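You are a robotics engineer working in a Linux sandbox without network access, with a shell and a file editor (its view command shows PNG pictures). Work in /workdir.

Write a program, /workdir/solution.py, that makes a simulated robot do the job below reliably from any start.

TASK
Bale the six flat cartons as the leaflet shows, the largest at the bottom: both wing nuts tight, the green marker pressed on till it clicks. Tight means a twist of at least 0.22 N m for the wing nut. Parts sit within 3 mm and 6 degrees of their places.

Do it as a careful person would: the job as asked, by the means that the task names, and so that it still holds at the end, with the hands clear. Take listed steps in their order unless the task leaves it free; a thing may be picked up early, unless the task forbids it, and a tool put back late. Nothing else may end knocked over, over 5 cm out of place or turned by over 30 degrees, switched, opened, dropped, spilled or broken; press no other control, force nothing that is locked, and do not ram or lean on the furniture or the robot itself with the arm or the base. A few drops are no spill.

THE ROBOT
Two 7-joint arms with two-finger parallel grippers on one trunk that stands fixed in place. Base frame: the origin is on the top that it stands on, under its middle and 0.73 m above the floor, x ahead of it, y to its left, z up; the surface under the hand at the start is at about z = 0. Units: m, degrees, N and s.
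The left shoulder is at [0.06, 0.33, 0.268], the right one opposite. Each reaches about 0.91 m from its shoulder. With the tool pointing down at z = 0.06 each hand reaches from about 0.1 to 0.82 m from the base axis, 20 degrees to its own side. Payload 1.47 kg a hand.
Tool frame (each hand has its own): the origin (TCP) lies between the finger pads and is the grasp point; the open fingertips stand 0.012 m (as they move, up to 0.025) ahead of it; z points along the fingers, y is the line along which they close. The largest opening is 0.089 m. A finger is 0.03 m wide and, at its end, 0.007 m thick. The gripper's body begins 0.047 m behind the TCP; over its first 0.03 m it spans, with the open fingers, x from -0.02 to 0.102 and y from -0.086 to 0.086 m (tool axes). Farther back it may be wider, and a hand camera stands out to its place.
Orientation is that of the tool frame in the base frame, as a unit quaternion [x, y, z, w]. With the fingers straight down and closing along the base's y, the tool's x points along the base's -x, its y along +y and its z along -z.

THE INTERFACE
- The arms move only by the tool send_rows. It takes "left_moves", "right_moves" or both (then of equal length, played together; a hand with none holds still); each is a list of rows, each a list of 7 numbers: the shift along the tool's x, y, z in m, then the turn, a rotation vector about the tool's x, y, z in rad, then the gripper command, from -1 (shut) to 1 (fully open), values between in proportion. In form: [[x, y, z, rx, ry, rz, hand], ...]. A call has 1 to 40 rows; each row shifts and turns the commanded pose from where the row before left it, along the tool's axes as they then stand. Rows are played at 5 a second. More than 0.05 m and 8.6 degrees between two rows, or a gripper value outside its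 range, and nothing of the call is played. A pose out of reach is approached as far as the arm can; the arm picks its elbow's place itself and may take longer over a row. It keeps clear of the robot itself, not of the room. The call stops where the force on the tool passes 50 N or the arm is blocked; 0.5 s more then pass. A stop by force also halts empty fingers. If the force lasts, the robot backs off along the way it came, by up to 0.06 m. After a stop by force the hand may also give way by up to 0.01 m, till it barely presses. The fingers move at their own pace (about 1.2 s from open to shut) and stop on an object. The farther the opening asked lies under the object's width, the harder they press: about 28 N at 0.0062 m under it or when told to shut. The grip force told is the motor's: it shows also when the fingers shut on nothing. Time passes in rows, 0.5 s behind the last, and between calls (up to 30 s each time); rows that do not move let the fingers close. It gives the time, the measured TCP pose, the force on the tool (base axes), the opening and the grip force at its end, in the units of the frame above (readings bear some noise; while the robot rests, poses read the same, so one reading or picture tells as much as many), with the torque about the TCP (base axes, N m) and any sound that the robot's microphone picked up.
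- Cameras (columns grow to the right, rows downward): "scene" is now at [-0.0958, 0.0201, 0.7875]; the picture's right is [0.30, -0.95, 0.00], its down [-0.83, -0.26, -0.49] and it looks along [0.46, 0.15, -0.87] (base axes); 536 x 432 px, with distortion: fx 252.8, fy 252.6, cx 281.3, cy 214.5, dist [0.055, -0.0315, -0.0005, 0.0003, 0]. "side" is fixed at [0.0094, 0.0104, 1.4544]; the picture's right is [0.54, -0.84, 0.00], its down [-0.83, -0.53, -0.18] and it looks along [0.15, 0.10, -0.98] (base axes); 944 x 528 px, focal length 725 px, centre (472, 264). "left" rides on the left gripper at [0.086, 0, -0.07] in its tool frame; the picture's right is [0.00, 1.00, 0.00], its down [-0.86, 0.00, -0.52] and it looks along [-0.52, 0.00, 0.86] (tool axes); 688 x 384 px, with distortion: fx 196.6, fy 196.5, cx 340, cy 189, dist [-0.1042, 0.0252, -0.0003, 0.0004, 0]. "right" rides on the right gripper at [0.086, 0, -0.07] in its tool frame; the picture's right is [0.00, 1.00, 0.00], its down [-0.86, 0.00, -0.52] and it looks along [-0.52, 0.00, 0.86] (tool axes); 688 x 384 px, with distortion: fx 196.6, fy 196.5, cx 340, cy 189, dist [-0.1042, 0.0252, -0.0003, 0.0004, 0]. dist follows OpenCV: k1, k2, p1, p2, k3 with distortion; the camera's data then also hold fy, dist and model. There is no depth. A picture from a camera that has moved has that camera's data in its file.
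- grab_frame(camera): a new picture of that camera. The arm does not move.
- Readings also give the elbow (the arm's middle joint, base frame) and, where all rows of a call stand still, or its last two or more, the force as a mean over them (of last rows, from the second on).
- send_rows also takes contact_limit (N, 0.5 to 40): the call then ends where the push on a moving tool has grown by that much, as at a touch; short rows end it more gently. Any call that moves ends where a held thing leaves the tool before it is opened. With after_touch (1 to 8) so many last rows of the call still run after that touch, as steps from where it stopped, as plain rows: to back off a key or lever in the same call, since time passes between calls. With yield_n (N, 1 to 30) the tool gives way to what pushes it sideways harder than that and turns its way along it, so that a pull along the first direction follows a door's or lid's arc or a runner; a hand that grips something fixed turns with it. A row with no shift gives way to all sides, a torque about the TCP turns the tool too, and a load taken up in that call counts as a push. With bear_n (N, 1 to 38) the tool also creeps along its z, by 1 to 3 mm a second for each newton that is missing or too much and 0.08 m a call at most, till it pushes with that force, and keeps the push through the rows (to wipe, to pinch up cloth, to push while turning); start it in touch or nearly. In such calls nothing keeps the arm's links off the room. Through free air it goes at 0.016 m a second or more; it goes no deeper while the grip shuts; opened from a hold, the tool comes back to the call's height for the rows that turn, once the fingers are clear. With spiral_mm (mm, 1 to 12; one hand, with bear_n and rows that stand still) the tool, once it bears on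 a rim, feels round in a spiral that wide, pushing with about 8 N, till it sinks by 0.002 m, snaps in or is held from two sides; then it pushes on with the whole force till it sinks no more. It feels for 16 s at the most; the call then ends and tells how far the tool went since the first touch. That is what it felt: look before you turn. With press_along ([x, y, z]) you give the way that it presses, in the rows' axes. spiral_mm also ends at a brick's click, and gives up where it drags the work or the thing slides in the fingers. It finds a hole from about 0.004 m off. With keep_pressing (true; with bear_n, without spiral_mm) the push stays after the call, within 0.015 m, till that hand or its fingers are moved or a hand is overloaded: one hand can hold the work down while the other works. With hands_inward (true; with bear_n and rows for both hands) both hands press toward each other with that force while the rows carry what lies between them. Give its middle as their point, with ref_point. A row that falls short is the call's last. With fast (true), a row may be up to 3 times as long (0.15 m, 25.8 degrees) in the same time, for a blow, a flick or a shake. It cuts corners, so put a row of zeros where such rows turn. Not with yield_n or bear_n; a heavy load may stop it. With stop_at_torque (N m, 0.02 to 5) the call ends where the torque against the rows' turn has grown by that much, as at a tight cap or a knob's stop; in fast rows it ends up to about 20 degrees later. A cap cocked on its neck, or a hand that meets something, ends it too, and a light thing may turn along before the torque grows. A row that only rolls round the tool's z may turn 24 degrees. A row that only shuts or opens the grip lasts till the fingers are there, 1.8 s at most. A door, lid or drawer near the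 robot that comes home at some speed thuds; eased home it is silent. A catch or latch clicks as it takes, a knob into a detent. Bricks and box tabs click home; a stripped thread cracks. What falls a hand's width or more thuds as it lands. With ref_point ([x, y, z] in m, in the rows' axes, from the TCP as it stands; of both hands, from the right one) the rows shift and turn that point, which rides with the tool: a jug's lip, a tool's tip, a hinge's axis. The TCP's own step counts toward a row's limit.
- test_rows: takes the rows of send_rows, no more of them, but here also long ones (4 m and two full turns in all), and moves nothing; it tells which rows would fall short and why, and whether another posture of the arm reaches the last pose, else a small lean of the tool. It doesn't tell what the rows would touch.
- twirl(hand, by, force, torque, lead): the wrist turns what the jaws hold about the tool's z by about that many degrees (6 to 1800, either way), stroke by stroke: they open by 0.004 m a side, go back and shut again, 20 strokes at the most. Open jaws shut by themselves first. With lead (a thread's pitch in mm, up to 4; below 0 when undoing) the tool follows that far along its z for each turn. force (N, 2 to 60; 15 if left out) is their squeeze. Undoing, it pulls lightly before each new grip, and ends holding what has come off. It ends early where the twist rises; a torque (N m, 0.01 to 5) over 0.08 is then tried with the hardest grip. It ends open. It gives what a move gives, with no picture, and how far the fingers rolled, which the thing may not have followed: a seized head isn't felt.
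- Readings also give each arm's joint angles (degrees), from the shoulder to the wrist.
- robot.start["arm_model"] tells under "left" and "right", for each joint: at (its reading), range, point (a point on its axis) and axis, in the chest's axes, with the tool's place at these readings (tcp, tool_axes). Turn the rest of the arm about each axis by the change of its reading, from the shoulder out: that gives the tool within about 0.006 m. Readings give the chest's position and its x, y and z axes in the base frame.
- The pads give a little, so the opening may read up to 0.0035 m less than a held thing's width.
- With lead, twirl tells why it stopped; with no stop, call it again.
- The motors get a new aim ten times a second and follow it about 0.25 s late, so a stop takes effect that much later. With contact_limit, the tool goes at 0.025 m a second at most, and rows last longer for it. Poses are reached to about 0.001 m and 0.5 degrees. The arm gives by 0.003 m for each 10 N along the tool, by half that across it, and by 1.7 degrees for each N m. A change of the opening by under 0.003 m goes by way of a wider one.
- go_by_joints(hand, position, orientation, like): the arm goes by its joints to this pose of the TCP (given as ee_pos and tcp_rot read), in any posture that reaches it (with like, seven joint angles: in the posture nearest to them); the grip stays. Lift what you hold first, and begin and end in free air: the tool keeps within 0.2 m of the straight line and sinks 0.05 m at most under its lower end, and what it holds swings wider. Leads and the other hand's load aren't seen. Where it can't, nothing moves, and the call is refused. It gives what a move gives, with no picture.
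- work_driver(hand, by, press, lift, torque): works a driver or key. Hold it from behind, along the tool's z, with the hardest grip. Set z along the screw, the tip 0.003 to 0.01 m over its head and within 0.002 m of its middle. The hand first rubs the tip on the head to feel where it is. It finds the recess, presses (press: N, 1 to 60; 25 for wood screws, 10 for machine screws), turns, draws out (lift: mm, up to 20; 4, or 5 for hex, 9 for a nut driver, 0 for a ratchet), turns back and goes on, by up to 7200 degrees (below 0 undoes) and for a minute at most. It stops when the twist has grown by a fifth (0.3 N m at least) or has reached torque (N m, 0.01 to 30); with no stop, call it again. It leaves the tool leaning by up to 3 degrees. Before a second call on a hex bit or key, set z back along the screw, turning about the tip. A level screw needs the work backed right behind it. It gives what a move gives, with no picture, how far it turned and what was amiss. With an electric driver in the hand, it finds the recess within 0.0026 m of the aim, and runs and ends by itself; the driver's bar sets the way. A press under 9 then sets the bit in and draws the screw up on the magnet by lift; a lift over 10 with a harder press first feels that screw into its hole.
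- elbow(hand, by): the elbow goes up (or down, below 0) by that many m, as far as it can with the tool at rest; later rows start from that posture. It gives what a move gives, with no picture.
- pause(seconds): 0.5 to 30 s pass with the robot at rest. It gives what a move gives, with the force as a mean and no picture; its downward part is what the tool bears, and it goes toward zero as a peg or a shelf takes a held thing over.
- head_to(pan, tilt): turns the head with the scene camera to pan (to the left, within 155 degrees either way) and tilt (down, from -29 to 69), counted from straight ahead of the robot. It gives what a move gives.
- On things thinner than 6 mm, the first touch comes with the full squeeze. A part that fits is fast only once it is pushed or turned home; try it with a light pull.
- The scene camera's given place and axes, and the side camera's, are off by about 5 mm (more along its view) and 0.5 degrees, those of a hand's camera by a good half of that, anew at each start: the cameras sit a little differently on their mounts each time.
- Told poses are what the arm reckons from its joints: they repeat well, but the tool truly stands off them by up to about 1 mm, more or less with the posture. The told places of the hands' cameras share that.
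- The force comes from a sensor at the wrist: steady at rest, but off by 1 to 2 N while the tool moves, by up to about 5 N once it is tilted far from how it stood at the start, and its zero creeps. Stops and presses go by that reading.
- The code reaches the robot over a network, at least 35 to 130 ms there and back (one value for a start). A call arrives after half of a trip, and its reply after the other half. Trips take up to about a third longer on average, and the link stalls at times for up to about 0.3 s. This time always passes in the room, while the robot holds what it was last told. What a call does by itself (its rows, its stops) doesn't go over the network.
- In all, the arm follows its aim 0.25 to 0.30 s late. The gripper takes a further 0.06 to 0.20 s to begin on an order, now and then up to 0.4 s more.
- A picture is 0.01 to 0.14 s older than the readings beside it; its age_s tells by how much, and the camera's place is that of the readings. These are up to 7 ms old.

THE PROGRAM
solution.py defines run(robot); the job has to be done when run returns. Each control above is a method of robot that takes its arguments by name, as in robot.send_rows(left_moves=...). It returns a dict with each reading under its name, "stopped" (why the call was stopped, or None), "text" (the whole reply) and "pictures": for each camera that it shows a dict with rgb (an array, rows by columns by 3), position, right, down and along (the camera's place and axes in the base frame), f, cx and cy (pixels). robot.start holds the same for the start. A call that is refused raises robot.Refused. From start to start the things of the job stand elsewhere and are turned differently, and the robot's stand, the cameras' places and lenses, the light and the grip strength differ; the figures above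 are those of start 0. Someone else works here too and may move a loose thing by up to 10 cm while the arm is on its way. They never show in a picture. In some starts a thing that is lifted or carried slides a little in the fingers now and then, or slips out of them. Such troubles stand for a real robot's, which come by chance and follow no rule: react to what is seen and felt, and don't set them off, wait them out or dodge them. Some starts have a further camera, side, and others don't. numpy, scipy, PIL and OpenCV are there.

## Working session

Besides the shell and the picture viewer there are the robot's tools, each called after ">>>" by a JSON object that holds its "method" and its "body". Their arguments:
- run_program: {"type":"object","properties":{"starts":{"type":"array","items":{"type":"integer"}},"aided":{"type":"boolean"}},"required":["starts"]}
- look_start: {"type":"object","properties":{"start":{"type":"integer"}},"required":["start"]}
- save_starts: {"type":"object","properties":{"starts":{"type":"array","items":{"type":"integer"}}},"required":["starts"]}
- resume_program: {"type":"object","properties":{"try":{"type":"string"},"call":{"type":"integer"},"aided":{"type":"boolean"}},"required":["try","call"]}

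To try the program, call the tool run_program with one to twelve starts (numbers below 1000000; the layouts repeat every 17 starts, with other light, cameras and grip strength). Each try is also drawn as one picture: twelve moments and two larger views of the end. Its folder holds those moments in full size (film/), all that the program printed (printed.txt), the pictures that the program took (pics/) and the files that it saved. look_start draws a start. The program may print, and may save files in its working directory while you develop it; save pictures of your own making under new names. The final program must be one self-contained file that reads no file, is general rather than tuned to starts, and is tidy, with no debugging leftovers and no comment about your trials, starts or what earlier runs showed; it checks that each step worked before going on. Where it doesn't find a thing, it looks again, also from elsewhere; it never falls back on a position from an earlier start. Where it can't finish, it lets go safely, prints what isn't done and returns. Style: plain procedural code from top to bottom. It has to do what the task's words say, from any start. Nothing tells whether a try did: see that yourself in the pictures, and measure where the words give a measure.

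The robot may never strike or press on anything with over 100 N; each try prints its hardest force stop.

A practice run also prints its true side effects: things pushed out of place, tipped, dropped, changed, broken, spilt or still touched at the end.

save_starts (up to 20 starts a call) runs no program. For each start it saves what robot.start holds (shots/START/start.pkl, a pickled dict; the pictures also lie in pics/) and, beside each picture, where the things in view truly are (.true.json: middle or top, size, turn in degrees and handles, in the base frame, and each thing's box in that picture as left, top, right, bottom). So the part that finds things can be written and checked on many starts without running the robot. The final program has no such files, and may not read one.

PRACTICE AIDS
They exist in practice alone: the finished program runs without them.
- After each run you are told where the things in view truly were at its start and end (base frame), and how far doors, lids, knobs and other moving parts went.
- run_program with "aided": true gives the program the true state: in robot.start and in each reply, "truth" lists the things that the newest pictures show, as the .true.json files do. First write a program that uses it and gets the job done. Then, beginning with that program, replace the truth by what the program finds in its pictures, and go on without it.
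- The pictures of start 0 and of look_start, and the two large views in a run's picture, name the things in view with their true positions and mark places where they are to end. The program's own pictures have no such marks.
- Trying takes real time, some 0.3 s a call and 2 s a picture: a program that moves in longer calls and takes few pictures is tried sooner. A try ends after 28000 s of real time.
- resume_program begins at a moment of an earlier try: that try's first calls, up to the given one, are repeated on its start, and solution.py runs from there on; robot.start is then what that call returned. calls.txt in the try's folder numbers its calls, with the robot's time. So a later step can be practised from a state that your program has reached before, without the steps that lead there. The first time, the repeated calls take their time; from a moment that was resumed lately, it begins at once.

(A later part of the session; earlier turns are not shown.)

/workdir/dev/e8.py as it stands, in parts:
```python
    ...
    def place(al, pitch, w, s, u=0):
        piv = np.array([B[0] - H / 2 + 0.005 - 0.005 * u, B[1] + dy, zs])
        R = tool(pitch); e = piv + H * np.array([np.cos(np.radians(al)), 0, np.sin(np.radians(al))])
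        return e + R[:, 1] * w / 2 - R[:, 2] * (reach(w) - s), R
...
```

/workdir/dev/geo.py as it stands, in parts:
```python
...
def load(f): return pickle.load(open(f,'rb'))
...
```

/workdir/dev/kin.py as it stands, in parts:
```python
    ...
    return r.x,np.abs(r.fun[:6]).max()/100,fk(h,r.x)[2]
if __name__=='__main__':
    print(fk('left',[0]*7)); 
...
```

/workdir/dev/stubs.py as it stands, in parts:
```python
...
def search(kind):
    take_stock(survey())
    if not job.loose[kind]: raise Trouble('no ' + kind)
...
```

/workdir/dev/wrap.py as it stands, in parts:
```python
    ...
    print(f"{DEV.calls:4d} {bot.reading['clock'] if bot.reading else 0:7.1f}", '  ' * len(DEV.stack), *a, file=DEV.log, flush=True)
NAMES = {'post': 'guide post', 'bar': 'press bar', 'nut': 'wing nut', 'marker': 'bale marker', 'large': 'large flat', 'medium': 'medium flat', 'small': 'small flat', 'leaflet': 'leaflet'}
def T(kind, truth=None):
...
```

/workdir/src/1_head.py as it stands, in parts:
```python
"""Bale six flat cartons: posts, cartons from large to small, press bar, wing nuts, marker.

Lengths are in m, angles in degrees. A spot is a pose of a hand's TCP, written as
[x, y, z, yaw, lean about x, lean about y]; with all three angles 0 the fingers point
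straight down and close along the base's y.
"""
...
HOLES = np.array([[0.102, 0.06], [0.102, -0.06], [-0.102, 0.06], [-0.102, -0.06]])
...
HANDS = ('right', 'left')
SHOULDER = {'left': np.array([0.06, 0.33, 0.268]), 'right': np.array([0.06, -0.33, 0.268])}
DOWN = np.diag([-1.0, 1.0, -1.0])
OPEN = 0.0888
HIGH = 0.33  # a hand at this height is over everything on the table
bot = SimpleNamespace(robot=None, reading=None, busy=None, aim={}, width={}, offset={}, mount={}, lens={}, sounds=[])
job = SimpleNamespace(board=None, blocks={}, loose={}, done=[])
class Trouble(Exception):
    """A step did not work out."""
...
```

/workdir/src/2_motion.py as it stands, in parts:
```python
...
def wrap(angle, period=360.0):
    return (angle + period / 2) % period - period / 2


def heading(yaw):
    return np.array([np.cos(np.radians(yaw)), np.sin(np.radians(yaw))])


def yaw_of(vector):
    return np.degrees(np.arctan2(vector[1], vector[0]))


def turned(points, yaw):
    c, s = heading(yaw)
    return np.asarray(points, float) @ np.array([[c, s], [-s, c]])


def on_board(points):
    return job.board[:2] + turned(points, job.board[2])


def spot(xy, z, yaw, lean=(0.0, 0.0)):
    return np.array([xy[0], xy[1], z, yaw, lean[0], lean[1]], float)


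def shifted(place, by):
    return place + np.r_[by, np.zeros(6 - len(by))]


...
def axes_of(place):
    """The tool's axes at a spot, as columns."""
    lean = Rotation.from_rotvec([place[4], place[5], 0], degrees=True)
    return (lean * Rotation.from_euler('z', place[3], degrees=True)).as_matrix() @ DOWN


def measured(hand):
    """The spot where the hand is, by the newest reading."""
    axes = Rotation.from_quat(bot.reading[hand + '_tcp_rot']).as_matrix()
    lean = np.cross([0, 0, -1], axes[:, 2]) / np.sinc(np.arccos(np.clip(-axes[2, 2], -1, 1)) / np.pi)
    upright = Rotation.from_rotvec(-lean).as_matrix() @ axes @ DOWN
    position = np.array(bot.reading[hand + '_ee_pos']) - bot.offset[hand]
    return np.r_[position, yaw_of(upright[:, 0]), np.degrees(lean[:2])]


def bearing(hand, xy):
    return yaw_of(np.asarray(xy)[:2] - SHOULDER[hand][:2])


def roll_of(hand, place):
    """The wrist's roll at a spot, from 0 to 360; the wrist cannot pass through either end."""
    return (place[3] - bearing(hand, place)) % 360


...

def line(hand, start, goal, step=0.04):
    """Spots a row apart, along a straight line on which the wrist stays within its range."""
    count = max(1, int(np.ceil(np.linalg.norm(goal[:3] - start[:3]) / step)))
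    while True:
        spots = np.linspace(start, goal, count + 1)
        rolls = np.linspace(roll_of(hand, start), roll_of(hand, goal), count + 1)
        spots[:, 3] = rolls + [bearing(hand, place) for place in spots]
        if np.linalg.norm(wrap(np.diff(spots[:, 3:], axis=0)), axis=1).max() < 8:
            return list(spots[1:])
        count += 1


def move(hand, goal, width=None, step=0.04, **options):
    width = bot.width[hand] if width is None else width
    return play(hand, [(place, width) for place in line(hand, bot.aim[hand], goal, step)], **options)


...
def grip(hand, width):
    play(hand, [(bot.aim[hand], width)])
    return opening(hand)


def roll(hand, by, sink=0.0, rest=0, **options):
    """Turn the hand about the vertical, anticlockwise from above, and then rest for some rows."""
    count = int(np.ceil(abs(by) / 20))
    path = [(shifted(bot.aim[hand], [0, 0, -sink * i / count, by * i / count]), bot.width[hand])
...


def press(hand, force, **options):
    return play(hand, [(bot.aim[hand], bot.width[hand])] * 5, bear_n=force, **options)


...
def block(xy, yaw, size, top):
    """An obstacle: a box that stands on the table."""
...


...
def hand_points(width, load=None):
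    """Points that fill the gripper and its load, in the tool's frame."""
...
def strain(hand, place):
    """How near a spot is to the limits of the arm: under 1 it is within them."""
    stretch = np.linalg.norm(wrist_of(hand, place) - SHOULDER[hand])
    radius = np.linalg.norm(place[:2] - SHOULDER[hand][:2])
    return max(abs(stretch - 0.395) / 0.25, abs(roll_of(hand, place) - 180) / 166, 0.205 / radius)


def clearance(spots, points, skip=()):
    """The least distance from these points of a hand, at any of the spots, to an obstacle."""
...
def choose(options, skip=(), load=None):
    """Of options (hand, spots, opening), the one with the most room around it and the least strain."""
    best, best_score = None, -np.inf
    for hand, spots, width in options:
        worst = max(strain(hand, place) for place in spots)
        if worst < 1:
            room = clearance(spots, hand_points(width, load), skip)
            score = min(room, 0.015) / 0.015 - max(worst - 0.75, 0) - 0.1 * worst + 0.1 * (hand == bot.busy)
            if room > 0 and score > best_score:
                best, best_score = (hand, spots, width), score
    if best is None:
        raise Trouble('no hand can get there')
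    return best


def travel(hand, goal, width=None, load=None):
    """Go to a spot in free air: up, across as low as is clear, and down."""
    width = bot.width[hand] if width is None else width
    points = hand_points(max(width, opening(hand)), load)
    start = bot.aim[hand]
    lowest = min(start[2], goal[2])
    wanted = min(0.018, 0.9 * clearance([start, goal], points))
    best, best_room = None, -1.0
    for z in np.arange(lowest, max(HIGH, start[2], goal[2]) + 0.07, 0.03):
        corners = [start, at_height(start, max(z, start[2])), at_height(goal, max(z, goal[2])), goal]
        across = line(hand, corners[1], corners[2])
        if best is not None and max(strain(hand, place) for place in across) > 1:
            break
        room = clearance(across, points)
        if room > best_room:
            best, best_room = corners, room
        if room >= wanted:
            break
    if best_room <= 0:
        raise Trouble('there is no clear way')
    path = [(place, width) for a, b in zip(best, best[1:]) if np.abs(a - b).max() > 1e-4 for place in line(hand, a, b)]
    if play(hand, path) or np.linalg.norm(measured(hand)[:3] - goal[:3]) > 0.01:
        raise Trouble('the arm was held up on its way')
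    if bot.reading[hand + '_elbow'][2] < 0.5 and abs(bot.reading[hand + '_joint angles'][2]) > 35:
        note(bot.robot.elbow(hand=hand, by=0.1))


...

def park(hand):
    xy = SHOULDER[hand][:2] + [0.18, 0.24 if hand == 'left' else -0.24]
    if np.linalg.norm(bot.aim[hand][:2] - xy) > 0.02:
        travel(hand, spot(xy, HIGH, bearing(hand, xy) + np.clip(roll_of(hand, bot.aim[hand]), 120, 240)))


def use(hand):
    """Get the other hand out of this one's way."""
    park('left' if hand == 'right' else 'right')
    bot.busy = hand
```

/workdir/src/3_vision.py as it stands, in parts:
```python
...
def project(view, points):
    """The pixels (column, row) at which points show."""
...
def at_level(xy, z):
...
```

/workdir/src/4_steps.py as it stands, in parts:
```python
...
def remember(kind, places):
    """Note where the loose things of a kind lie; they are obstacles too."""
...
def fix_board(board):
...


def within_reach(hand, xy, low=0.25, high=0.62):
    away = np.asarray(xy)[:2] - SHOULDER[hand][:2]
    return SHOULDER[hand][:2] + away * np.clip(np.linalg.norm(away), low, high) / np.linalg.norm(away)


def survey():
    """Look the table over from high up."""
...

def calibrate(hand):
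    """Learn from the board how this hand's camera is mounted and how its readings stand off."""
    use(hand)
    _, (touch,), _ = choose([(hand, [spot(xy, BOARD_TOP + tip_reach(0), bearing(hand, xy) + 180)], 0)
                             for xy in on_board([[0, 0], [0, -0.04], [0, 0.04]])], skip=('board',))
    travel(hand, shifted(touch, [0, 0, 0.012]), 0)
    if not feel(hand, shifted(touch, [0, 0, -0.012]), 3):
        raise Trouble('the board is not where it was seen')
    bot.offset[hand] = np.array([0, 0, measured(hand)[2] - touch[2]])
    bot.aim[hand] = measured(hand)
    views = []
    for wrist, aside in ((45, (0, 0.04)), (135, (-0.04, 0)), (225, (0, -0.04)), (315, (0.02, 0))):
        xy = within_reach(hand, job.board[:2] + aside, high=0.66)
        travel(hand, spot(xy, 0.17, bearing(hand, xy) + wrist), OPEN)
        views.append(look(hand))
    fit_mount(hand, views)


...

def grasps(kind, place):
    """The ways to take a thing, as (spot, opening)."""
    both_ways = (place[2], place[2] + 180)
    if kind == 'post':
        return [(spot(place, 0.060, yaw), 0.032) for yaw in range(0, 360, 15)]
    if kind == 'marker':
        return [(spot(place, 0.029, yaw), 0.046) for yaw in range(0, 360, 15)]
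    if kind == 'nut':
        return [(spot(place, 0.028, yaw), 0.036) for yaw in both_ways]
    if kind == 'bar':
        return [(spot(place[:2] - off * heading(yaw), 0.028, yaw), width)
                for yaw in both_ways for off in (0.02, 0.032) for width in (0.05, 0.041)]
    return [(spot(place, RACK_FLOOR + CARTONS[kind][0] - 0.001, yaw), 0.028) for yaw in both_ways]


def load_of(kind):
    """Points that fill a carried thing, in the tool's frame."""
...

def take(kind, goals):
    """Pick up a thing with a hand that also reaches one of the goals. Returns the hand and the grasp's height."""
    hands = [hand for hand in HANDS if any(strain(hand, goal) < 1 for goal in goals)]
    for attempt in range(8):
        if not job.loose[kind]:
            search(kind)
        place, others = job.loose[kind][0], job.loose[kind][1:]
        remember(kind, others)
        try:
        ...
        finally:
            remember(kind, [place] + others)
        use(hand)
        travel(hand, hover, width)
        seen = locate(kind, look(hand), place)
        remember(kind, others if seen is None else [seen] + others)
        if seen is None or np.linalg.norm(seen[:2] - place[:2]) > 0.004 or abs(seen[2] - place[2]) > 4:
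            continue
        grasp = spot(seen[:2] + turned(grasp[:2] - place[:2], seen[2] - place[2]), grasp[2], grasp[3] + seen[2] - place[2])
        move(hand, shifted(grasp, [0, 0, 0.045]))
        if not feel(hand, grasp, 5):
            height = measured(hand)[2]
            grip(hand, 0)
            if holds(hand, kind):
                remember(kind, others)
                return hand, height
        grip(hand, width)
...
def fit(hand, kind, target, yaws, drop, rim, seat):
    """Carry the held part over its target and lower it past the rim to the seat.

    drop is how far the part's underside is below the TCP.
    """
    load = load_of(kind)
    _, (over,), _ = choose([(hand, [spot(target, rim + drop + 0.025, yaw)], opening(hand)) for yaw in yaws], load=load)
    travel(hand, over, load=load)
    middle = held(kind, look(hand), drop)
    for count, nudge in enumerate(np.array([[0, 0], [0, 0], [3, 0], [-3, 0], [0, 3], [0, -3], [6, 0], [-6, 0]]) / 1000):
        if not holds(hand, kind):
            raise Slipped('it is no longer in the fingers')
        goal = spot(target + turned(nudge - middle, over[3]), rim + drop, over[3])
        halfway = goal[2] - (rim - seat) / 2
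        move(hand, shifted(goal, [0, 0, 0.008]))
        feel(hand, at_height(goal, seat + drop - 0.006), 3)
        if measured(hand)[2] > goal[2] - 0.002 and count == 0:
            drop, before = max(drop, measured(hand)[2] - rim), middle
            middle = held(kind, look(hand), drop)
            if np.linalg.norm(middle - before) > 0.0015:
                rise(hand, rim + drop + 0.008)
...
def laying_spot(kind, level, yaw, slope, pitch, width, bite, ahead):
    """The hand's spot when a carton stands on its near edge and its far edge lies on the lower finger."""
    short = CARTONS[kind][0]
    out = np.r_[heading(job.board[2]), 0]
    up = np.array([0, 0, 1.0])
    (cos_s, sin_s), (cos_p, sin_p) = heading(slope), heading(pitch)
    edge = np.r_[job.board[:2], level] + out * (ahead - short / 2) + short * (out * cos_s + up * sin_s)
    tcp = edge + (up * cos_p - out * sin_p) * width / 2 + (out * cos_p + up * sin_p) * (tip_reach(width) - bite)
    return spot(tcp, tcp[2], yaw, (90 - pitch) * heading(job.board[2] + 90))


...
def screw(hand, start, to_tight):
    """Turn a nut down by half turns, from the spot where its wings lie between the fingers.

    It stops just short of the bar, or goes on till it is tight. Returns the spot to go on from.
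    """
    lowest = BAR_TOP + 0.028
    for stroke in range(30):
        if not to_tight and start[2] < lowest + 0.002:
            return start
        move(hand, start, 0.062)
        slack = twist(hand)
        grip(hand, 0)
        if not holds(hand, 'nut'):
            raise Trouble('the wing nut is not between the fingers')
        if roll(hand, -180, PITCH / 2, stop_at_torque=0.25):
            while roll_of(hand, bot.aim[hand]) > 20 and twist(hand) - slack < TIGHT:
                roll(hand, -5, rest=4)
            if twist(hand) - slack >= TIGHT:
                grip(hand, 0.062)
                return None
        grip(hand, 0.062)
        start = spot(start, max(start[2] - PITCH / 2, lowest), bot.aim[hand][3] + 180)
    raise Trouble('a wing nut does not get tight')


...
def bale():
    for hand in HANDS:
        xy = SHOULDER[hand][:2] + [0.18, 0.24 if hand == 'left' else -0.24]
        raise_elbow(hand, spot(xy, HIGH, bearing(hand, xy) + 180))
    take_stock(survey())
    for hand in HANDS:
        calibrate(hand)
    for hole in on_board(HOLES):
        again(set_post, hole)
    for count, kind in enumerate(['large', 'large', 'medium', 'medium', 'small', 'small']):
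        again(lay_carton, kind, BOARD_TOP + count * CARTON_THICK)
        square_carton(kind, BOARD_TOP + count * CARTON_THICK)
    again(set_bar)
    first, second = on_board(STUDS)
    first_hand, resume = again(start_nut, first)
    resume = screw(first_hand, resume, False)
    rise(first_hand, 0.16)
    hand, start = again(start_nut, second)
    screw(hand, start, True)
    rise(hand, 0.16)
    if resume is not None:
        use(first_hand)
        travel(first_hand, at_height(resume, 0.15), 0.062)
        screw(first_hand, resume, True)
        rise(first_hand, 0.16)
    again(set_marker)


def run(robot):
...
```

View /workdir/pics/m.png

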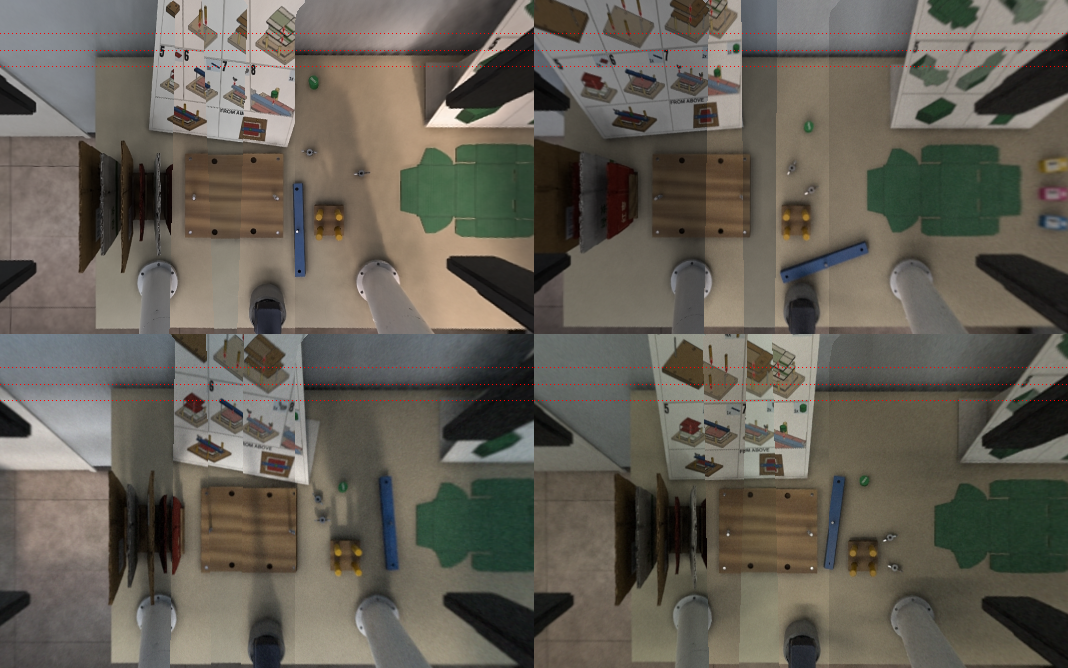

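```bash
cd /workdir
python - <<'EOF'
import re
p='src/2_motion.py'; s=open(p).read()
s=s.replace("""    return (lean * Rotation.from_euler('z', place[3], degrees=True)).as_matrix() @ DOWN""","""    return (Rotation.from_euler('z', place[3], degrees=True) * lean).as_matrix() @ DOWN""")
s=s.replace("""    upright = Rotation.from_rotvec(-lean).as_matrix() @ axes @ DOWN
    position = np.array(bot.reading[hand + '_ee_pos']) - bot.offset[hand]
    return np.r_[position, yaw_of(upright[:, 0]), np.degrees(lean[:2])]""","""    yaw = yaw_of(Rotation.from_rotvec(-lean).as_matrix() @ axes @ DOWN[0])
    return np.r_[bot.reading[hand + '_ee_pos'] - bot.offset[hand], yaw, turned(np.degrees(lean[:2]), -yaw)]""")
s=s.replace("""    return play(hand, [(bot.aim[hand], bot.width[hand])] * 5, bear_n=force, **options)""",
'''    """Bear straight down with a force."""
    down = [*map(float, -axes_of(bot.aim[hand])[2])]
    return play(hand, [(bot.aim[hand], bot.width[hand])] * 5, bear_n=force, press_along=down, **options)''')
s=s.replace("""            score = min(room, 0.015) / 0.015 - max(worst - 0.75, 0) - 0.1 * worst + 0.1 * (hand == bot.busy)
""","""            score = min(room, 0.015) / 0.015 - max(worst - 0.75, 0) - 0.1 * worst + 0.1 * (hand == bot.busy)
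            score -= 0.02 * abs(spots[0][5])
""")
s=s.replace('''def park(hand):
    xy = SHOULDER[hand][:2] + [0.18, 0.24 if hand == 'left' else -0.24]
    if np.linalg.norm(bot.aim[hand][:2] - xy) > 0.02:
        travel(hand, spot(xy, HIGH, bearing(hand, xy) + np.clip(roll_of(hand, bot.aim[hand]), 120, 240)))''','''def park(hand):
    if np.linalg.norm(bot.aim[hand][:2] - PARK[hand]) > 0.02:
        travel(hand, spot(PARK[hand], HIGH, bearing(hand, PARK[hand]) + np.clip(roll_of(hand, bot.aim[hand]), 120, 240)))''')
open(p,'w').write(s)
p='src/1_head.py'; s=open(p).read()
s=s.replace("DOWN = np.diag","PARK = {'left': np.array([0.24, 0.57]), 'right': np.array([0.24, -0.57])}\nDOWN = np.diag")
s=s.replace("[x, y, z, yaw, lean about x, lean about y]; with all three angles 0 the fingers point\nstraight down and close along the base's y.","[x, y, z, yaw, lean about x, lean about y], with x and y turned by the yaw. With all three\nangles 0 the fingers point straight down and close along the base's y.")
open(p,'w').write(s)
p='src/4_steps.py'; s=open(p).read()
s=s.replace("(90 - pitch) * heading(job.board[2] + 90))","(90 - pitch) * heading(job.board[2] + 90 - yaw))")
s=s.replace("""        xy = SHOULDER[hand][:2] + [0.18, 0.24 if hand == 'left' else -0.24]
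        raise_elbow(hand, spot(xy, HIGH, bearing(hand, xy) + 180))""","""        raise_elbow(hand, spot(PARK[hand], HIGH, bearing(hand, PARK[hand]) + 180))""")
s=s.replace("""    if kind == 'marker':
        return [(spot(place, 0.029, yaw), 0.046) for yaw in range(0, 360, 15)]
    if kind == 'nut':
        return [(spot(place, 0.028, yaw), 0.036) for yaw in both_ways]
""","""    if kind == 'marker':
        return [(spot(place, 0.029 + higher, yaw, (0, lean)), 0.042) for yaw in range(0, 360, 15) for lean, higher in LEANS]
    if kind == 'nut':
        return [(spot(place, 0.028 + higher, yaw + off, (0, lean)), 0.036)
                for yaw in both_ways for off in (0, -18, 18) for lean, higher in LEANS]
""")
s=s.replace("def grasps(kind, place):","LEANS = ((0, 0.0), (20, 0.003), (-20, 0.003))\n\n\ndef grasps(kind, place):")
s=s.replace("grasp[2], grasp[3] + seen[2] - place[2])","grasp[2], grasp[3] + seen[2] - place[2], grasp[4:])")
s=s.replace("""    load = load_of(kind)
    _, (over,), _ = choose([(hand, [spot(target, rim + drop + 0.025, yaw)], opening(hand)) for yaw in yaws], load=load)""","""    load = load_of(kind)
    _, (over,), _ = choose([(hand, [spot(target, rim + drop + 0.025, yaw, lean)], opening(hand)) for yaw in yaws], load=load)""")
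s=s.replace("    load = load_of(kind)\n    _, (over,)","    load, lean = load_of(kind), bot.aim[hand][4:]\n    _, (over,)")
s=s.replace("rim + drop, over[3])","rim + drop, over[3], lean)")
open(p,'w').write(s)
EOF
cat > dev/dry.py <<'EOF'
# offline planning check: perfect kinematics, no physics
import glob,json,sys,pickle,traceback
src=''.join(open(f).read() for f in sorted(glob.glob('/workdir/src/*.py'))); exec(src)
np.set_printoptions(precision=3,suppress=True,linewidth=200)
def layout(s):
    ts={}
    for f in glob.glob(f'/workdir/shots/{s}/pics/*.true.json'):
        d=json.load(open(f)); d=d['things'] if isinstance(d,dict) else d
        for t in d: ts[(t['name'],tuple(t.get('centre',[])))]=t
    return list(ts.values())
NAMES = {'post': 'guide post', 'bar': 'press bar', 'nut': 'wing nut', 'marker': 'bale marker', 'large': 'large flat', 'medium': 'medium flat', 'small': 'small flat', 'leaflet': 'leaflet'}
def T(kind): return [t for t in TR if NAMES[kind] in t['name']]
def tplace(t): return np.array([*t['centre'][:2], t['yaw']])
LOG=[]; W={'left':0,'right':0}
def play(hand,path,**o):
    if not path: return
    st=max(strain(hand,p) for p,w in path)
    if st>1.02: LOG.append(f'STRAIN {st:.2f} {hand} {[f.name for f in traceback.extract_stack()[-5:-1]]}')
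    bot.aim[hand]=path[-1][0].copy(); bot.width[hand]=path[-1][1]; N[0]+=len(path)
def measured(hand): return bot.aim[hand].copy()
def opening(hand): return max(bot.width[hand],0.0)
def holds(h,k): return True
def look(hand): return SimpleNamespace(hand=hand,place=measured(hand))
def feel(hand,goal,force):
    move(hand,goal); return traceback.extract_stack()[-2].name=='calibrate'
def raise_elbow(hand,goal): bot.aim[hand]=goal
def fit_mount(*a): pass
def locate(kind,view,place): return place
def held(*a): return np.zeros(2)
CNT=[0]
def overhang(*a):
    CNT[0]+=1
    return {k:0.004*(CNT[0]%2) for k in ((0,1),(0,-1),(1,0),(-1,0))}
def screw(hand,start,t): move(hand,start,0.062); return None if t else start
def press(hand,f,**o): bot.sounds.append('x')
def take_stock(views):
    B=np.mean([t['centre'][:2] for t in T('post')],0)+[.07,.285]; fix_board([*B,0])
    job.blocks['holder'] = [block(job.board[:2] - [0.07, 0.285], 0, (0.09, 0.09), 0.022)]
    t=(T('leaflet') or [dict(centre=[0.6,0.33],yaw=-90)])[0]; out = heading(t['yaw'] + 90)
    job.blocks['leaflet'] = [block(np.array(t['centre'][:2]) + out * (k * 0.17 / 6 / 2), t['yaw'] + 90, (0.193 - k * 0.17 / 6, 0.42), 0.265 * (k + 1) / 6) for k in range(6)]
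    job.blocks['wall'] = [block((0.83, 0), 0, (0.2, 3), 1.0)]
    for kind in ('post','bar','nut','marker'): remember(kind,[tplace(t)*[1,1,kind not in('post','marker')] for t in T(kind)])
    for kind,ys in (('small',(.206,.274)),('medium',(.24,.342)),('large',(.304,.372))): remember(kind,[np.array([B[0],B[1]+y,0]) for y in ys])
_choose=choose
def choose(options,skip=(),load=None):
    r=_choose(options,skip,load); room=clearance(r[1],hand_points(r[2],load),skip); fr=traceback.extract_stack()
    st=max(strain(r[0],p) for p in r[1])
    if room<0.008 or r[1][0][5] or st>.9: LOG.append(f'{fr[-3].name}/{fr[-2].name} {r[0]} {r[1][0]} room {room:.4f} strain {st:.2f}')
    return r
class R:
    Refused=KeyError
if __name__=='__main__':
  for s in map(int,sys.argv[1:]) if len(sys.argv)>1 else range(17):
    TR=layout(s); job.blocks.clear(); job.loose.clear(); job.board=None; LOG.clear(); N=[0]; CNT[0]=0
    bot.reading={h+k:v for h in HANDS for k,v in (('_elbow',[0,0,1]),('_joint angles',[0]*7))}
    for h in HANDS: bot.aim[h]=spot(PARK[h],HIGH,0); bot.width[h]=OPEN
    R.start=bot.reading
    try: run(R); res='ok'
    except Exception as e: res=repr(e)+str([f.name for f in traceback.extract_tb(e.__traceback__)][2:])
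    print(s,res,N); 
    for l in dict.fromkeys(LOG): print('    ',l)
EOF
time python dev/dry.py 2>&1 | cut -c1-170 | head -120
```

```text
Not finished: there is no clear way
0 Trouble('there is no clear way')['bale', 'square_carton', 'push_edge', 'travel'] [534]
     set_post/take right [ 0.221 -0.159  0.06   0.     0.     0.   ] room 0.0135 strain 0.93
     STRAIN 1.21 right ['again', 'set_post', 'take', 'travel']
     STRAIN 1.21 right ['take', 'use', 'park', 'travel']
Not finished: there is no clear way
1 Trouble('there is no clear way')['bale', 'square_carton', 'push_edge', 'travel'] [479]
Not finished: there is no clear way
2 Trouble('there is no clear way')['bale', 'square_carton', 'push_edge', 'travel'] [479]
Not finished: no hand can get there
3 Trouble('no hand can get there')['bale', 'again', 'set_post', 'take', 'choose', 'choose'] [319]
     STRAIN 1.05 right ['calibrate', 'use', 'park', 'travel']
     STRAIN 1.06 left ['run', 'bale', 'calibrate', 'travel']
Not finished: there is no clear way
4 Trouble('there is no clear way')['bale', 'square_carton', 'push_edge', 'travel'] [534]
     set_post/take right [ 0.221 -0.159  0.06   0.     0.     0.   ] room 0.0135 strain 0.93
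     STRAIN 1.21 right ['again', 'set_post', 'take', 'travel']
     STRAIN 1.21 right ['take', 'use', 'park', 'travel']
Not finished: there is no clear way
5 Trouble('there is no clear way')['bale', 'square_carton', 'push_edge', 'travel'] [479]
Not finished: there is no clear way
6 Trouble('there is no clear way')['bale', 'square_carton', 'push_edge', 'travel'] [498]
     STRAIN 1.19 right ['again', 'set_post', 'take', 'travel']
     set_post/fit right [  0.213   0.36    0.102 105.      0.      0.   ] room 0.0220 strain 0.96
     STRAIN 1.19 right ['take', 'use', 'park', 'travel']
Not finished: there is no clear way
7 Trouble('there is no clear way')['bale', 'square_carton', 'push_edge', 'travel'] [479]
Not finished: there is no clear way
8 Trouble('there is no clear way')['bale', 'square_carton', 'push_edge', 'travel'] [479]
Not finished: there is no clear way
9 Trouble('there is no clear way')['bale', 'square_carton', 'push_edge', 'travel'] [479]
Not finished: there is no clear way
10 Trouble('there is no clear way')['bale', 'square_carton', 'push_edge', 'travel'] [479]
Not finished: there is no clear way
11 Trouble('there is no clear way')['bale', 'square_carton', 'push_edge', 'travel'] [468]
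Not finished: there is no clear way
12 Trouble('there is no clear way')['bale', 'square_carton', 'push_edge', 'travel'] [528]
     STRAIN 1.21 right ['again', 'set_post', 'take', 'travel']
     STRAIN 1.20 right ['take', 'use', 'park', 'travel']
Not finished: there is no clear way
13 Trouble('there is no clear way')['bale', 'square_carton', 'push_edge', 'travel'] [528]
     STRAIN 1.21 right ['again', 'set_post', 'take', 'travel']
     STRAIN 1.20 right ['take', 'use', 'park', 'travel']
Not finished: there is no clear way
14 Trouble('there is no clear way')['bale', 'square_carton', 'push_edge', 'travel'] [479]
Not finished: there is no clear way
15 Trouble('there is no clear way')['bale', 'square_carton', 'push_edge', 'travel'] [498]
     STRAIN 1.19 right ['again', 'set_post', 'take', 'travel']
     set_post/fit right [  0.213   0.36    0.102 105.      0.      0.   ] room 0.0220 strain 0.96
     STRAIN 1.19 right ['take', 'use', 'park', 'travel']
Not finished: there is no clear way
16 Trouble('there is no clear way')['bale', 'square_carton', 'push_edge', 'travel'] [479]
real	0m9.069s
user	0m9.089s
sys	0m0.080s
```

```bash
cd /workdir && python - <<'EOF'
p='src/2_motion.py'; s=open(p).read()
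s=s.replace('''def line(hand, start, goal, step=0.04):
    """Spots a row apart, along a straight line on which the wrist stays within its range."""
    count = max(1, int(np.ceil(np.linalg.norm(goal[:3] - start[:3]) / step)))
    while True:
        spots = np.linspace(start, goal, count + 1)
        rolls = np.linspace(roll_of(hand, start), roll_of(hand, goal), count + 1)
        spots[:, 3] = rolls + [bearing(hand, place) for place in spots]
        if np.linalg.norm(wrap(np.diff(spots[:, 3:], axis=0)), axis=1).max() < 8:
            return list(spots[1:])
        count += 1
''','''def line(hand, start, goal, step=0.04):
    """Spots a row apart on a line that bends round the arm's foot and keeps the wrist within its range."""
    count = max(1, int(np.ceil(np.linalg.norm(goal[:3] - start[:3]) / step - 1e-6)))
    inner = min(radius_of(hand, start), radius_of(hand, goal), 0.25)
    while True:
        spots = np.linspace(start, goal, count + 1)
        spots[:, :2] = [within_reach(hand, place, inner, 1.0) for place in spots]
        rolls = np.linspace(roll_of(hand, start), roll_of(hand, goal), count + 1)
        spots[:, 3] = rolls + [bearing(hand, place) for place in spots]
        rows = np.diff(spots, axis=0)
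        if np.linalg.norm(wrap(rows[:, 3:]), axis=1).max() < 8 and np.linalg.norm(rows[:, :3], axis=1).max() < 0.048:
            return list(spots[1:])
        count += 1
''')
s=s.replace('''def roll_of(hand, place):''','''def radius_of(hand, xy):
    return np.linalg.norm(np.asarray(xy)[:2] - SHOULDER[hand][:2])


def within_reach(hand, xy, low=0.25, high=0.62):
    return SHOULDER[hand][:2] + np.clip(radius_of(hand, xy), low, high) * heading(bearing(hand, xy))


def roll_of(hand, place):''')
s=s.replace('''    radius = np.linalg.norm(place[:2] - SHOULDER[hand][:2])
    return max(abs(stretch - 0.395) / 0.25, abs(roll_of(hand, place) - 180) / 166, 0.205 / radius)''','''    return max(abs(stretch - 0.395) / 0.25, abs(roll_of(hand, place) - 180) / 166, 0.205 / radius_of(hand, place))''')
s=s.replace('''    width = bot.width[hand] if width is None else width
    points = hand_points(max(width, opening(hand)), load)
''','''    if width is not None and width < opening(hand) - 0.015:
        grip(hand, width)
    width = bot.width[hand] if width is None else width
    points = hand_points(max(width, opening(hand)), load)
''')
s=s.replace('''    """Of options (hand, spots, opening), the one with the most room around it and the least strain."""
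    best, best_score = None, -np.inf
    for hand, spots, width in options:
        worst = max(strain(hand, place) for place in spots)
        if worst < 1:
            room = clearance(spots, hand_points(width, load), skip)
            score = min(room, 0.015) / 0.015 - max(worst - 0.75, 0) - 0.1 * worst + 0.1 * (hand == bot.busy)
            score -= 0.02 * abs(spots[0][5])
            if room > 0 and score > best_score:
                best, best_score = (hand, spots, width), score
    if best is None:
        raise Trouble('no hand can get there')
    return best
''','''    """Of options (hand, spots, opening), the one with the most room around it and the least strain."""
    scores = [merit(*option, skip, load) for option in options]
    if max(scores, default=-np.inf) == -np.inf:
        raise Trouble('no hand can get there')
    return options[np.argmax(scores)]
''')
s=s.replace('''def choose(options''','''def merit(hand, spots, width, skip=(), load=None):
    worst = max(strain(hand, place) for place in spots)
    room = clearance(spots, hand_points(width, load), skip) if worst < 1 else 0
    if room <= 0:
        return -np.inf
    return min(room / 0.015, 1) - max(worst - 0.75, 0) - 0.1 * worst - 0.02 * abs(spots[0][5]) + 0.1 * (hand == bot.busy)


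def choose(options''')
open(p,'w').write(s)
p='src/4_steps.py'; s=open(p).read()
s=s.replace('''def within_reach(hand, xy, low=0.25, high=0.62):
    away = np.asarray(xy)[:2] - SHOULDER[hand][:2]
    return SHOULDER[hand][:2] + away * np.clip(np.linalg.norm(away), low, high) / np.linalg.norm(away)


''','')
old=s[s.index("def take(kind, goals):"):s.index("        use(hand)\n        travel(hand, hover, width)")]
s=s.replace(old,'''def plan_grasp(kind, hands):
    """The best way to take any loose thing of a kind: its place, the others' places, hand, spot and opening."""
    places, plans = job.loose[kind], []
    for place in places:
        others = [other for other in places if other is not place]
        remember(kind, others)
        plans += [(merit(hand, [grasp, shifted(grasp, [0, 0, 0.07])], width), place, others, hand, grasp, width)
                  for hand in hands for grasp, width in grasps(kind, place)]
    remember(kind, places)
    score, *plan = max(plans, key=lambda plan: plan[0])
    if score == -np.inf:
        raise Trouble(f'no hand can get at the {kind}')
    return plan


def take(kind, goals):
    """Pick up a thing with a hand that also reaches one of the goals. Returns the hand and the grasp's height."""
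    hands = [hand for hand in HANDS if any(strain(hand, goal) < 1 for goal in goals)]
    for attempt in range(8):
        if not job.loose[kind]:
            search(kind)
        place, others, hand, grasp, width = plan_grasp(kind, hands)
        hover = shifted(grasp, [0, 0, 0.07])
''')
s=s.replace("""    for hole in on_board(HOLES):
""","""    for hole in sorted(on_board(HOLES), key=lambda hole: radius_of('left', hole)):
""")
open(p,'w').write(s)
p='dev/dry.py'; s=open(p).read()
s=s.replace("class R:","""_plan=plan_grasp
def plan_grasp(kind,hands):
    r=_plan(kind,hands); all_=job.loose[kind]; remember(kind,r[1]); room=clearance([r[3]],hand_points(r[4])); remember(kind,all_); st=strain(r[2],r[3])
    if room<0.008 or r[3][5] or st>.9: LOG.append(f'grasp {kind} {r[2]} {r[3]} room {room:.4f} strain {st:.2f}')
    return r
class R:""")
open(p,'w').write(s)
EOF
time python dev/dry.py 2>&1 | cut -c1-170 | head -120
```

```text
0 ok [1940]
     grasp large left [  0.315   0.522   0.187 180.      0.      0.   ] room 0.0056 strain 0.64
1 ok [1554]
     grasp large left [  0.315   0.472   0.187 180.      0.      0.   ] room 0.0055 strain 0.70
2 ok [1646]
     grasp large left [  0.315   0.472   0.187 180.      0.      0.   ] room 0.0055 strain 0.70
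     grasp marker right [  0.645  -0.139   0.032  75.      0.    -20.   ] room 0.0165 strain 0.74
     set_marker/fit right [  0.315   0.1     0.146 180.      0.    -20.   ] room 0.0360 strain 0.41
3 ok [2027]
     grasp large left [  0.265   0.522   0.187 180.      0.      0.   ] room 0.0056 strain 0.73
     grasp medium left [  0.265   0.39    0.162 180.      0.      0.   ] room 0.0095 strain 0.96
     grasp small left [  0.265   0.424   0.137 180.      0.      0.   ] room 0.0315 strain 0.91
     grasp small left [  0.265   0.356   0.137 180.      0.      0.   ] room 0.0601 strain 0.99
     grasp bar right [  0.289  -0.036   0.028 177.      0.      0.   ] room 0.0064 strain 0.55
4 ok [1981]
     grasp large left [  0.315   0.522   0.187 180.      0.      0.   ] room 0.0056 strain 0.64
     grasp bar right [  0.395  -0.031   0.028 175.      0.      0.   ] room 0.0011 strain 0.46
5 ok [1576]
     grasp large left [  0.315   0.472   0.187 180.      0.      0.   ] room 0.0055 strain 0.70
Not finished: there is no clear way
6 Trouble('there is no clear way')['bale', 'again', 'set_bar', 'fit', 'travel'] [1703]
     set_post/fit right [  0.213   0.36    0.102 105.      0.      0.   ] room 0.0220 strain 0.96
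     square_carton/view_of_pile right [  0.315   0.3     0.21  -90.      0.      0.   ] room 0.1055 strain 0.95
     grasp large left [  0.315   0.672   0.187 180.      0.      0.   ] room 0.0055 strain 0.48
7 ok [1571]
     grasp large left [  0.315   0.472   0.187 180.      0.      0.   ] room 0.0055 strain 0.70
     grasp nut left [  0.546  -0.088   0.031  32.      0.    -20.   ] room 0.0034 strain 0.65
     start_nut/fit left [  0.315   0.22    0.156 266.666   0.    -20.   ] room 0.0212 strain 0.74
8 ok [1566]
     grasp large left [  0.315   0.472   0.187 180.      0.      0.   ] room 0.0055 strain 0.70
9 ok [1607]
     grasp large left [  0.315   0.472   0.187 180.      0.      0.   ] room 0.0055 strain 0.70
     grasp marker right [  0.605  -0.121   0.032 105.      0.    -20.   ] room 0.0271 strain 0.58
     set_marker/fit right [  0.315   0.1     0.146 180.      0.    -20.   ] room 0.0360 strain 0.41
10 ok [1568]
     square_carton/push_edge left [ 0.431  0.1    0.046 90.     0.     0.   ] room 0.0073 strain 0.49
     grasp large left [  0.315   0.472   0.187 180.      0.      0.   ] room 0.0055 strain 0.70
     grasp nut left [  0.511  -0.129   0.031  59.      0.    -20.   ] room 0.0267 strain 0.80
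     start_nut/fit left [  0.315   0.22    0.156 266.666   0.    -20.   ] room 0.0212 strain 0.74
11 ok [1618]
     grasp large left [  0.315   0.422   0.187 180.      0.      0.   ] room 0.0055 strain 0.76
Not finished: there is no clear way
12 Trouble('there is no clear way')['bale', 'again', 'set_bar', 'fit', 'travel'] [1606]
     grasp large left [  0.315   0.572   0.187 180.      0.      0.   ] room 0.0055 strain 0.58
13 ok [1974]
     grasp large left [  0.315   0.572   0.187 180.      0.      0.   ] room 0.0055 strain 0.58
     grasp bar right [0.344 0.015 0.028 5.    0.    0.   ] room 0.0040 strain 0.81
     start_nut/fit right [  0.315   0.32    0.153 358.58    0.      0.   ] room 0.0233 strain 0.96
14 ok [1575]
     grasp large left [  0.315   0.472   0.187 180.      0.      0.   ] room 0.0055 strain 0.70
     grasp bar left [ 0.31  -0.082  0.028  2.     0.     0.   ] room 0.0027 strain 0.72
15 ok [2120]
     set_post/fit right [  0.213   0.36    0.102 105.      0.      0.   ] room 0.0220 strain 0.96
     square_carton/view_of_pile right [  0.315   0.3     0.21  -90.      0.      0.   ] room 0.1055 strain 0.95
     grasp large left [  0.315   0.672   0.187 180.      0.      0.   ] room 0.0055 strain 0.48
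     grasp nut left [ 0.482  0.063  0.028 73.     0.     0.   ] room 0.0030 strain 0.45
16 ok [1547]
     grasp large left [  0.315   0.472   0.187 180.      0.      0.   ] room 0.0055 strain 0.70
     grasp bar left [  0.276  -0.083   0.028 165.      0.      0.   ] room 0.0020 strain 0.44
real	0m36.428s
user	0m36.244s
sys	0m0.179s
```

```bash
cd /workdir && cat > dev/lab.py <<'EOF'
import pickle,glob,sys,os,time,json
exec(''.join(open(f).read() for f in sorted(glob.glob('/workdir/src/*.py'))))
np.set_printoptions(precision=3,suppress=True,linewidth=200)
for h in HANDS: bot.mount[h]=np.zeros(6); bot.offset[h]=np.zeros(3)
NAMES = {'post': 'guide post', 'bar': 'press bar', 'nut': 'wing nut', 'marker': 'bale marker', 'large': 'large flat', 'medium': 'medium flat', 'small': 'small flat', 'leaflet': 'leaflet'}
def T(kind,truth): return [t for t in truth if NAMES[kind] in t['name']]
def load(f):
    v=SimpleNamespace(**pickle.load(open(f,'rb'))); v.rgb=cv2.imdecode(v.rgb,1); v.file=f; return v
def views(run,pat): return [load(f) for f in sorted(glob.glob(f'{run}/v/*{pat}*.pkl'))]
def tile(ims,cols,out='m'):
    ims=[i if i.ndim==3 else np.dstack([i]*3) for i in ims]
    H=max(i.shape[0] for i in ims); W=max(i.shape[1] for i in ims)
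    ims=[cv2.copyMakeBorder(np.ascontiguousarray(i),0,H-i.shape[0],0,W-i.shape[1],0) for i in ims]
    while len(ims)%cols: ims.append(np.zeros_like(ims[0]))
    cv2.imwrite(f'/workdir/pics/{out}.png',np.vstack([np.hstack(ims[i:i+cols]) for i in range(0,len(ims),cols)])[...,::-1])
def poly(im,v,pts,col=(255,0,255),sc=1,closed=True):
    pts=np.asarray(pts,float); q=np.vstack([np.linspace(a,b,12) for a,b in zip(pts,np.roll(pts,-1,0))][:None if closed else -1])
    cv2.polylines(im,[np.round(((project(v,q)+.5)*sc-.5)*16).astype(np.int32)],False,col,1,cv2.LINE_AA,4)
def drawblock(im,v,b,col=(255,0,255),sc=1):
    c=b[:2]+turned(np.array([[1,1],[1,-1],[-1,-1],[-1,1]])*b[3:5],b[2])
    poly(im,v,at_level(c,0),col,sc); poly(im,v,at_level(c,b[5]),col,sc)
    for p in c: poly(im,v,[[*p,0],[*p,b[5]]],col,sc)
EOF
python - <<'EOF'
exec(open('/workdir/dev/lab.py').read())
ims=[]
for r,ks in (('runs/025_start6',(3,4)),('runs/025_start2',(3,2)),('runs/025_start11',(2,3))):
    vs=views(r,'survey')
    for k in ks:
        v=vs[k]; im=v.rgb.copy()
        for b in [block(SHOULDER[hand], 0, (0.12, 0.12), 0.02) for hand in HANDS] + [block((0.0, 0.0), 0, (0.16, 0.09), 0.12)]: drawblock(im,v,b)
        ts=[t for w in vs for t in T('leaflet',w.truth)]
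        if ts:
            t=ts[0]; c=np.array(t['centre'][:2]); P=lambda d,s,z:[*(c+turned([d,s],t['yaw']+90)),z]
            poly(im,v,[P(-.0965,.21,0),P(-.0965,-.21,0),P(.075,-.21,.265),P(.075,.21,.265)],(0,255,0))
            poly(im,v,[P(-.0965,.21,0),P(-.0965,-.21,0),P(.0965,-.21,0),P(.0965,.21,0)],(0,255,255))
        ims.append(im)
tile(ims,2)
EOF
```

```text
(no output)
```

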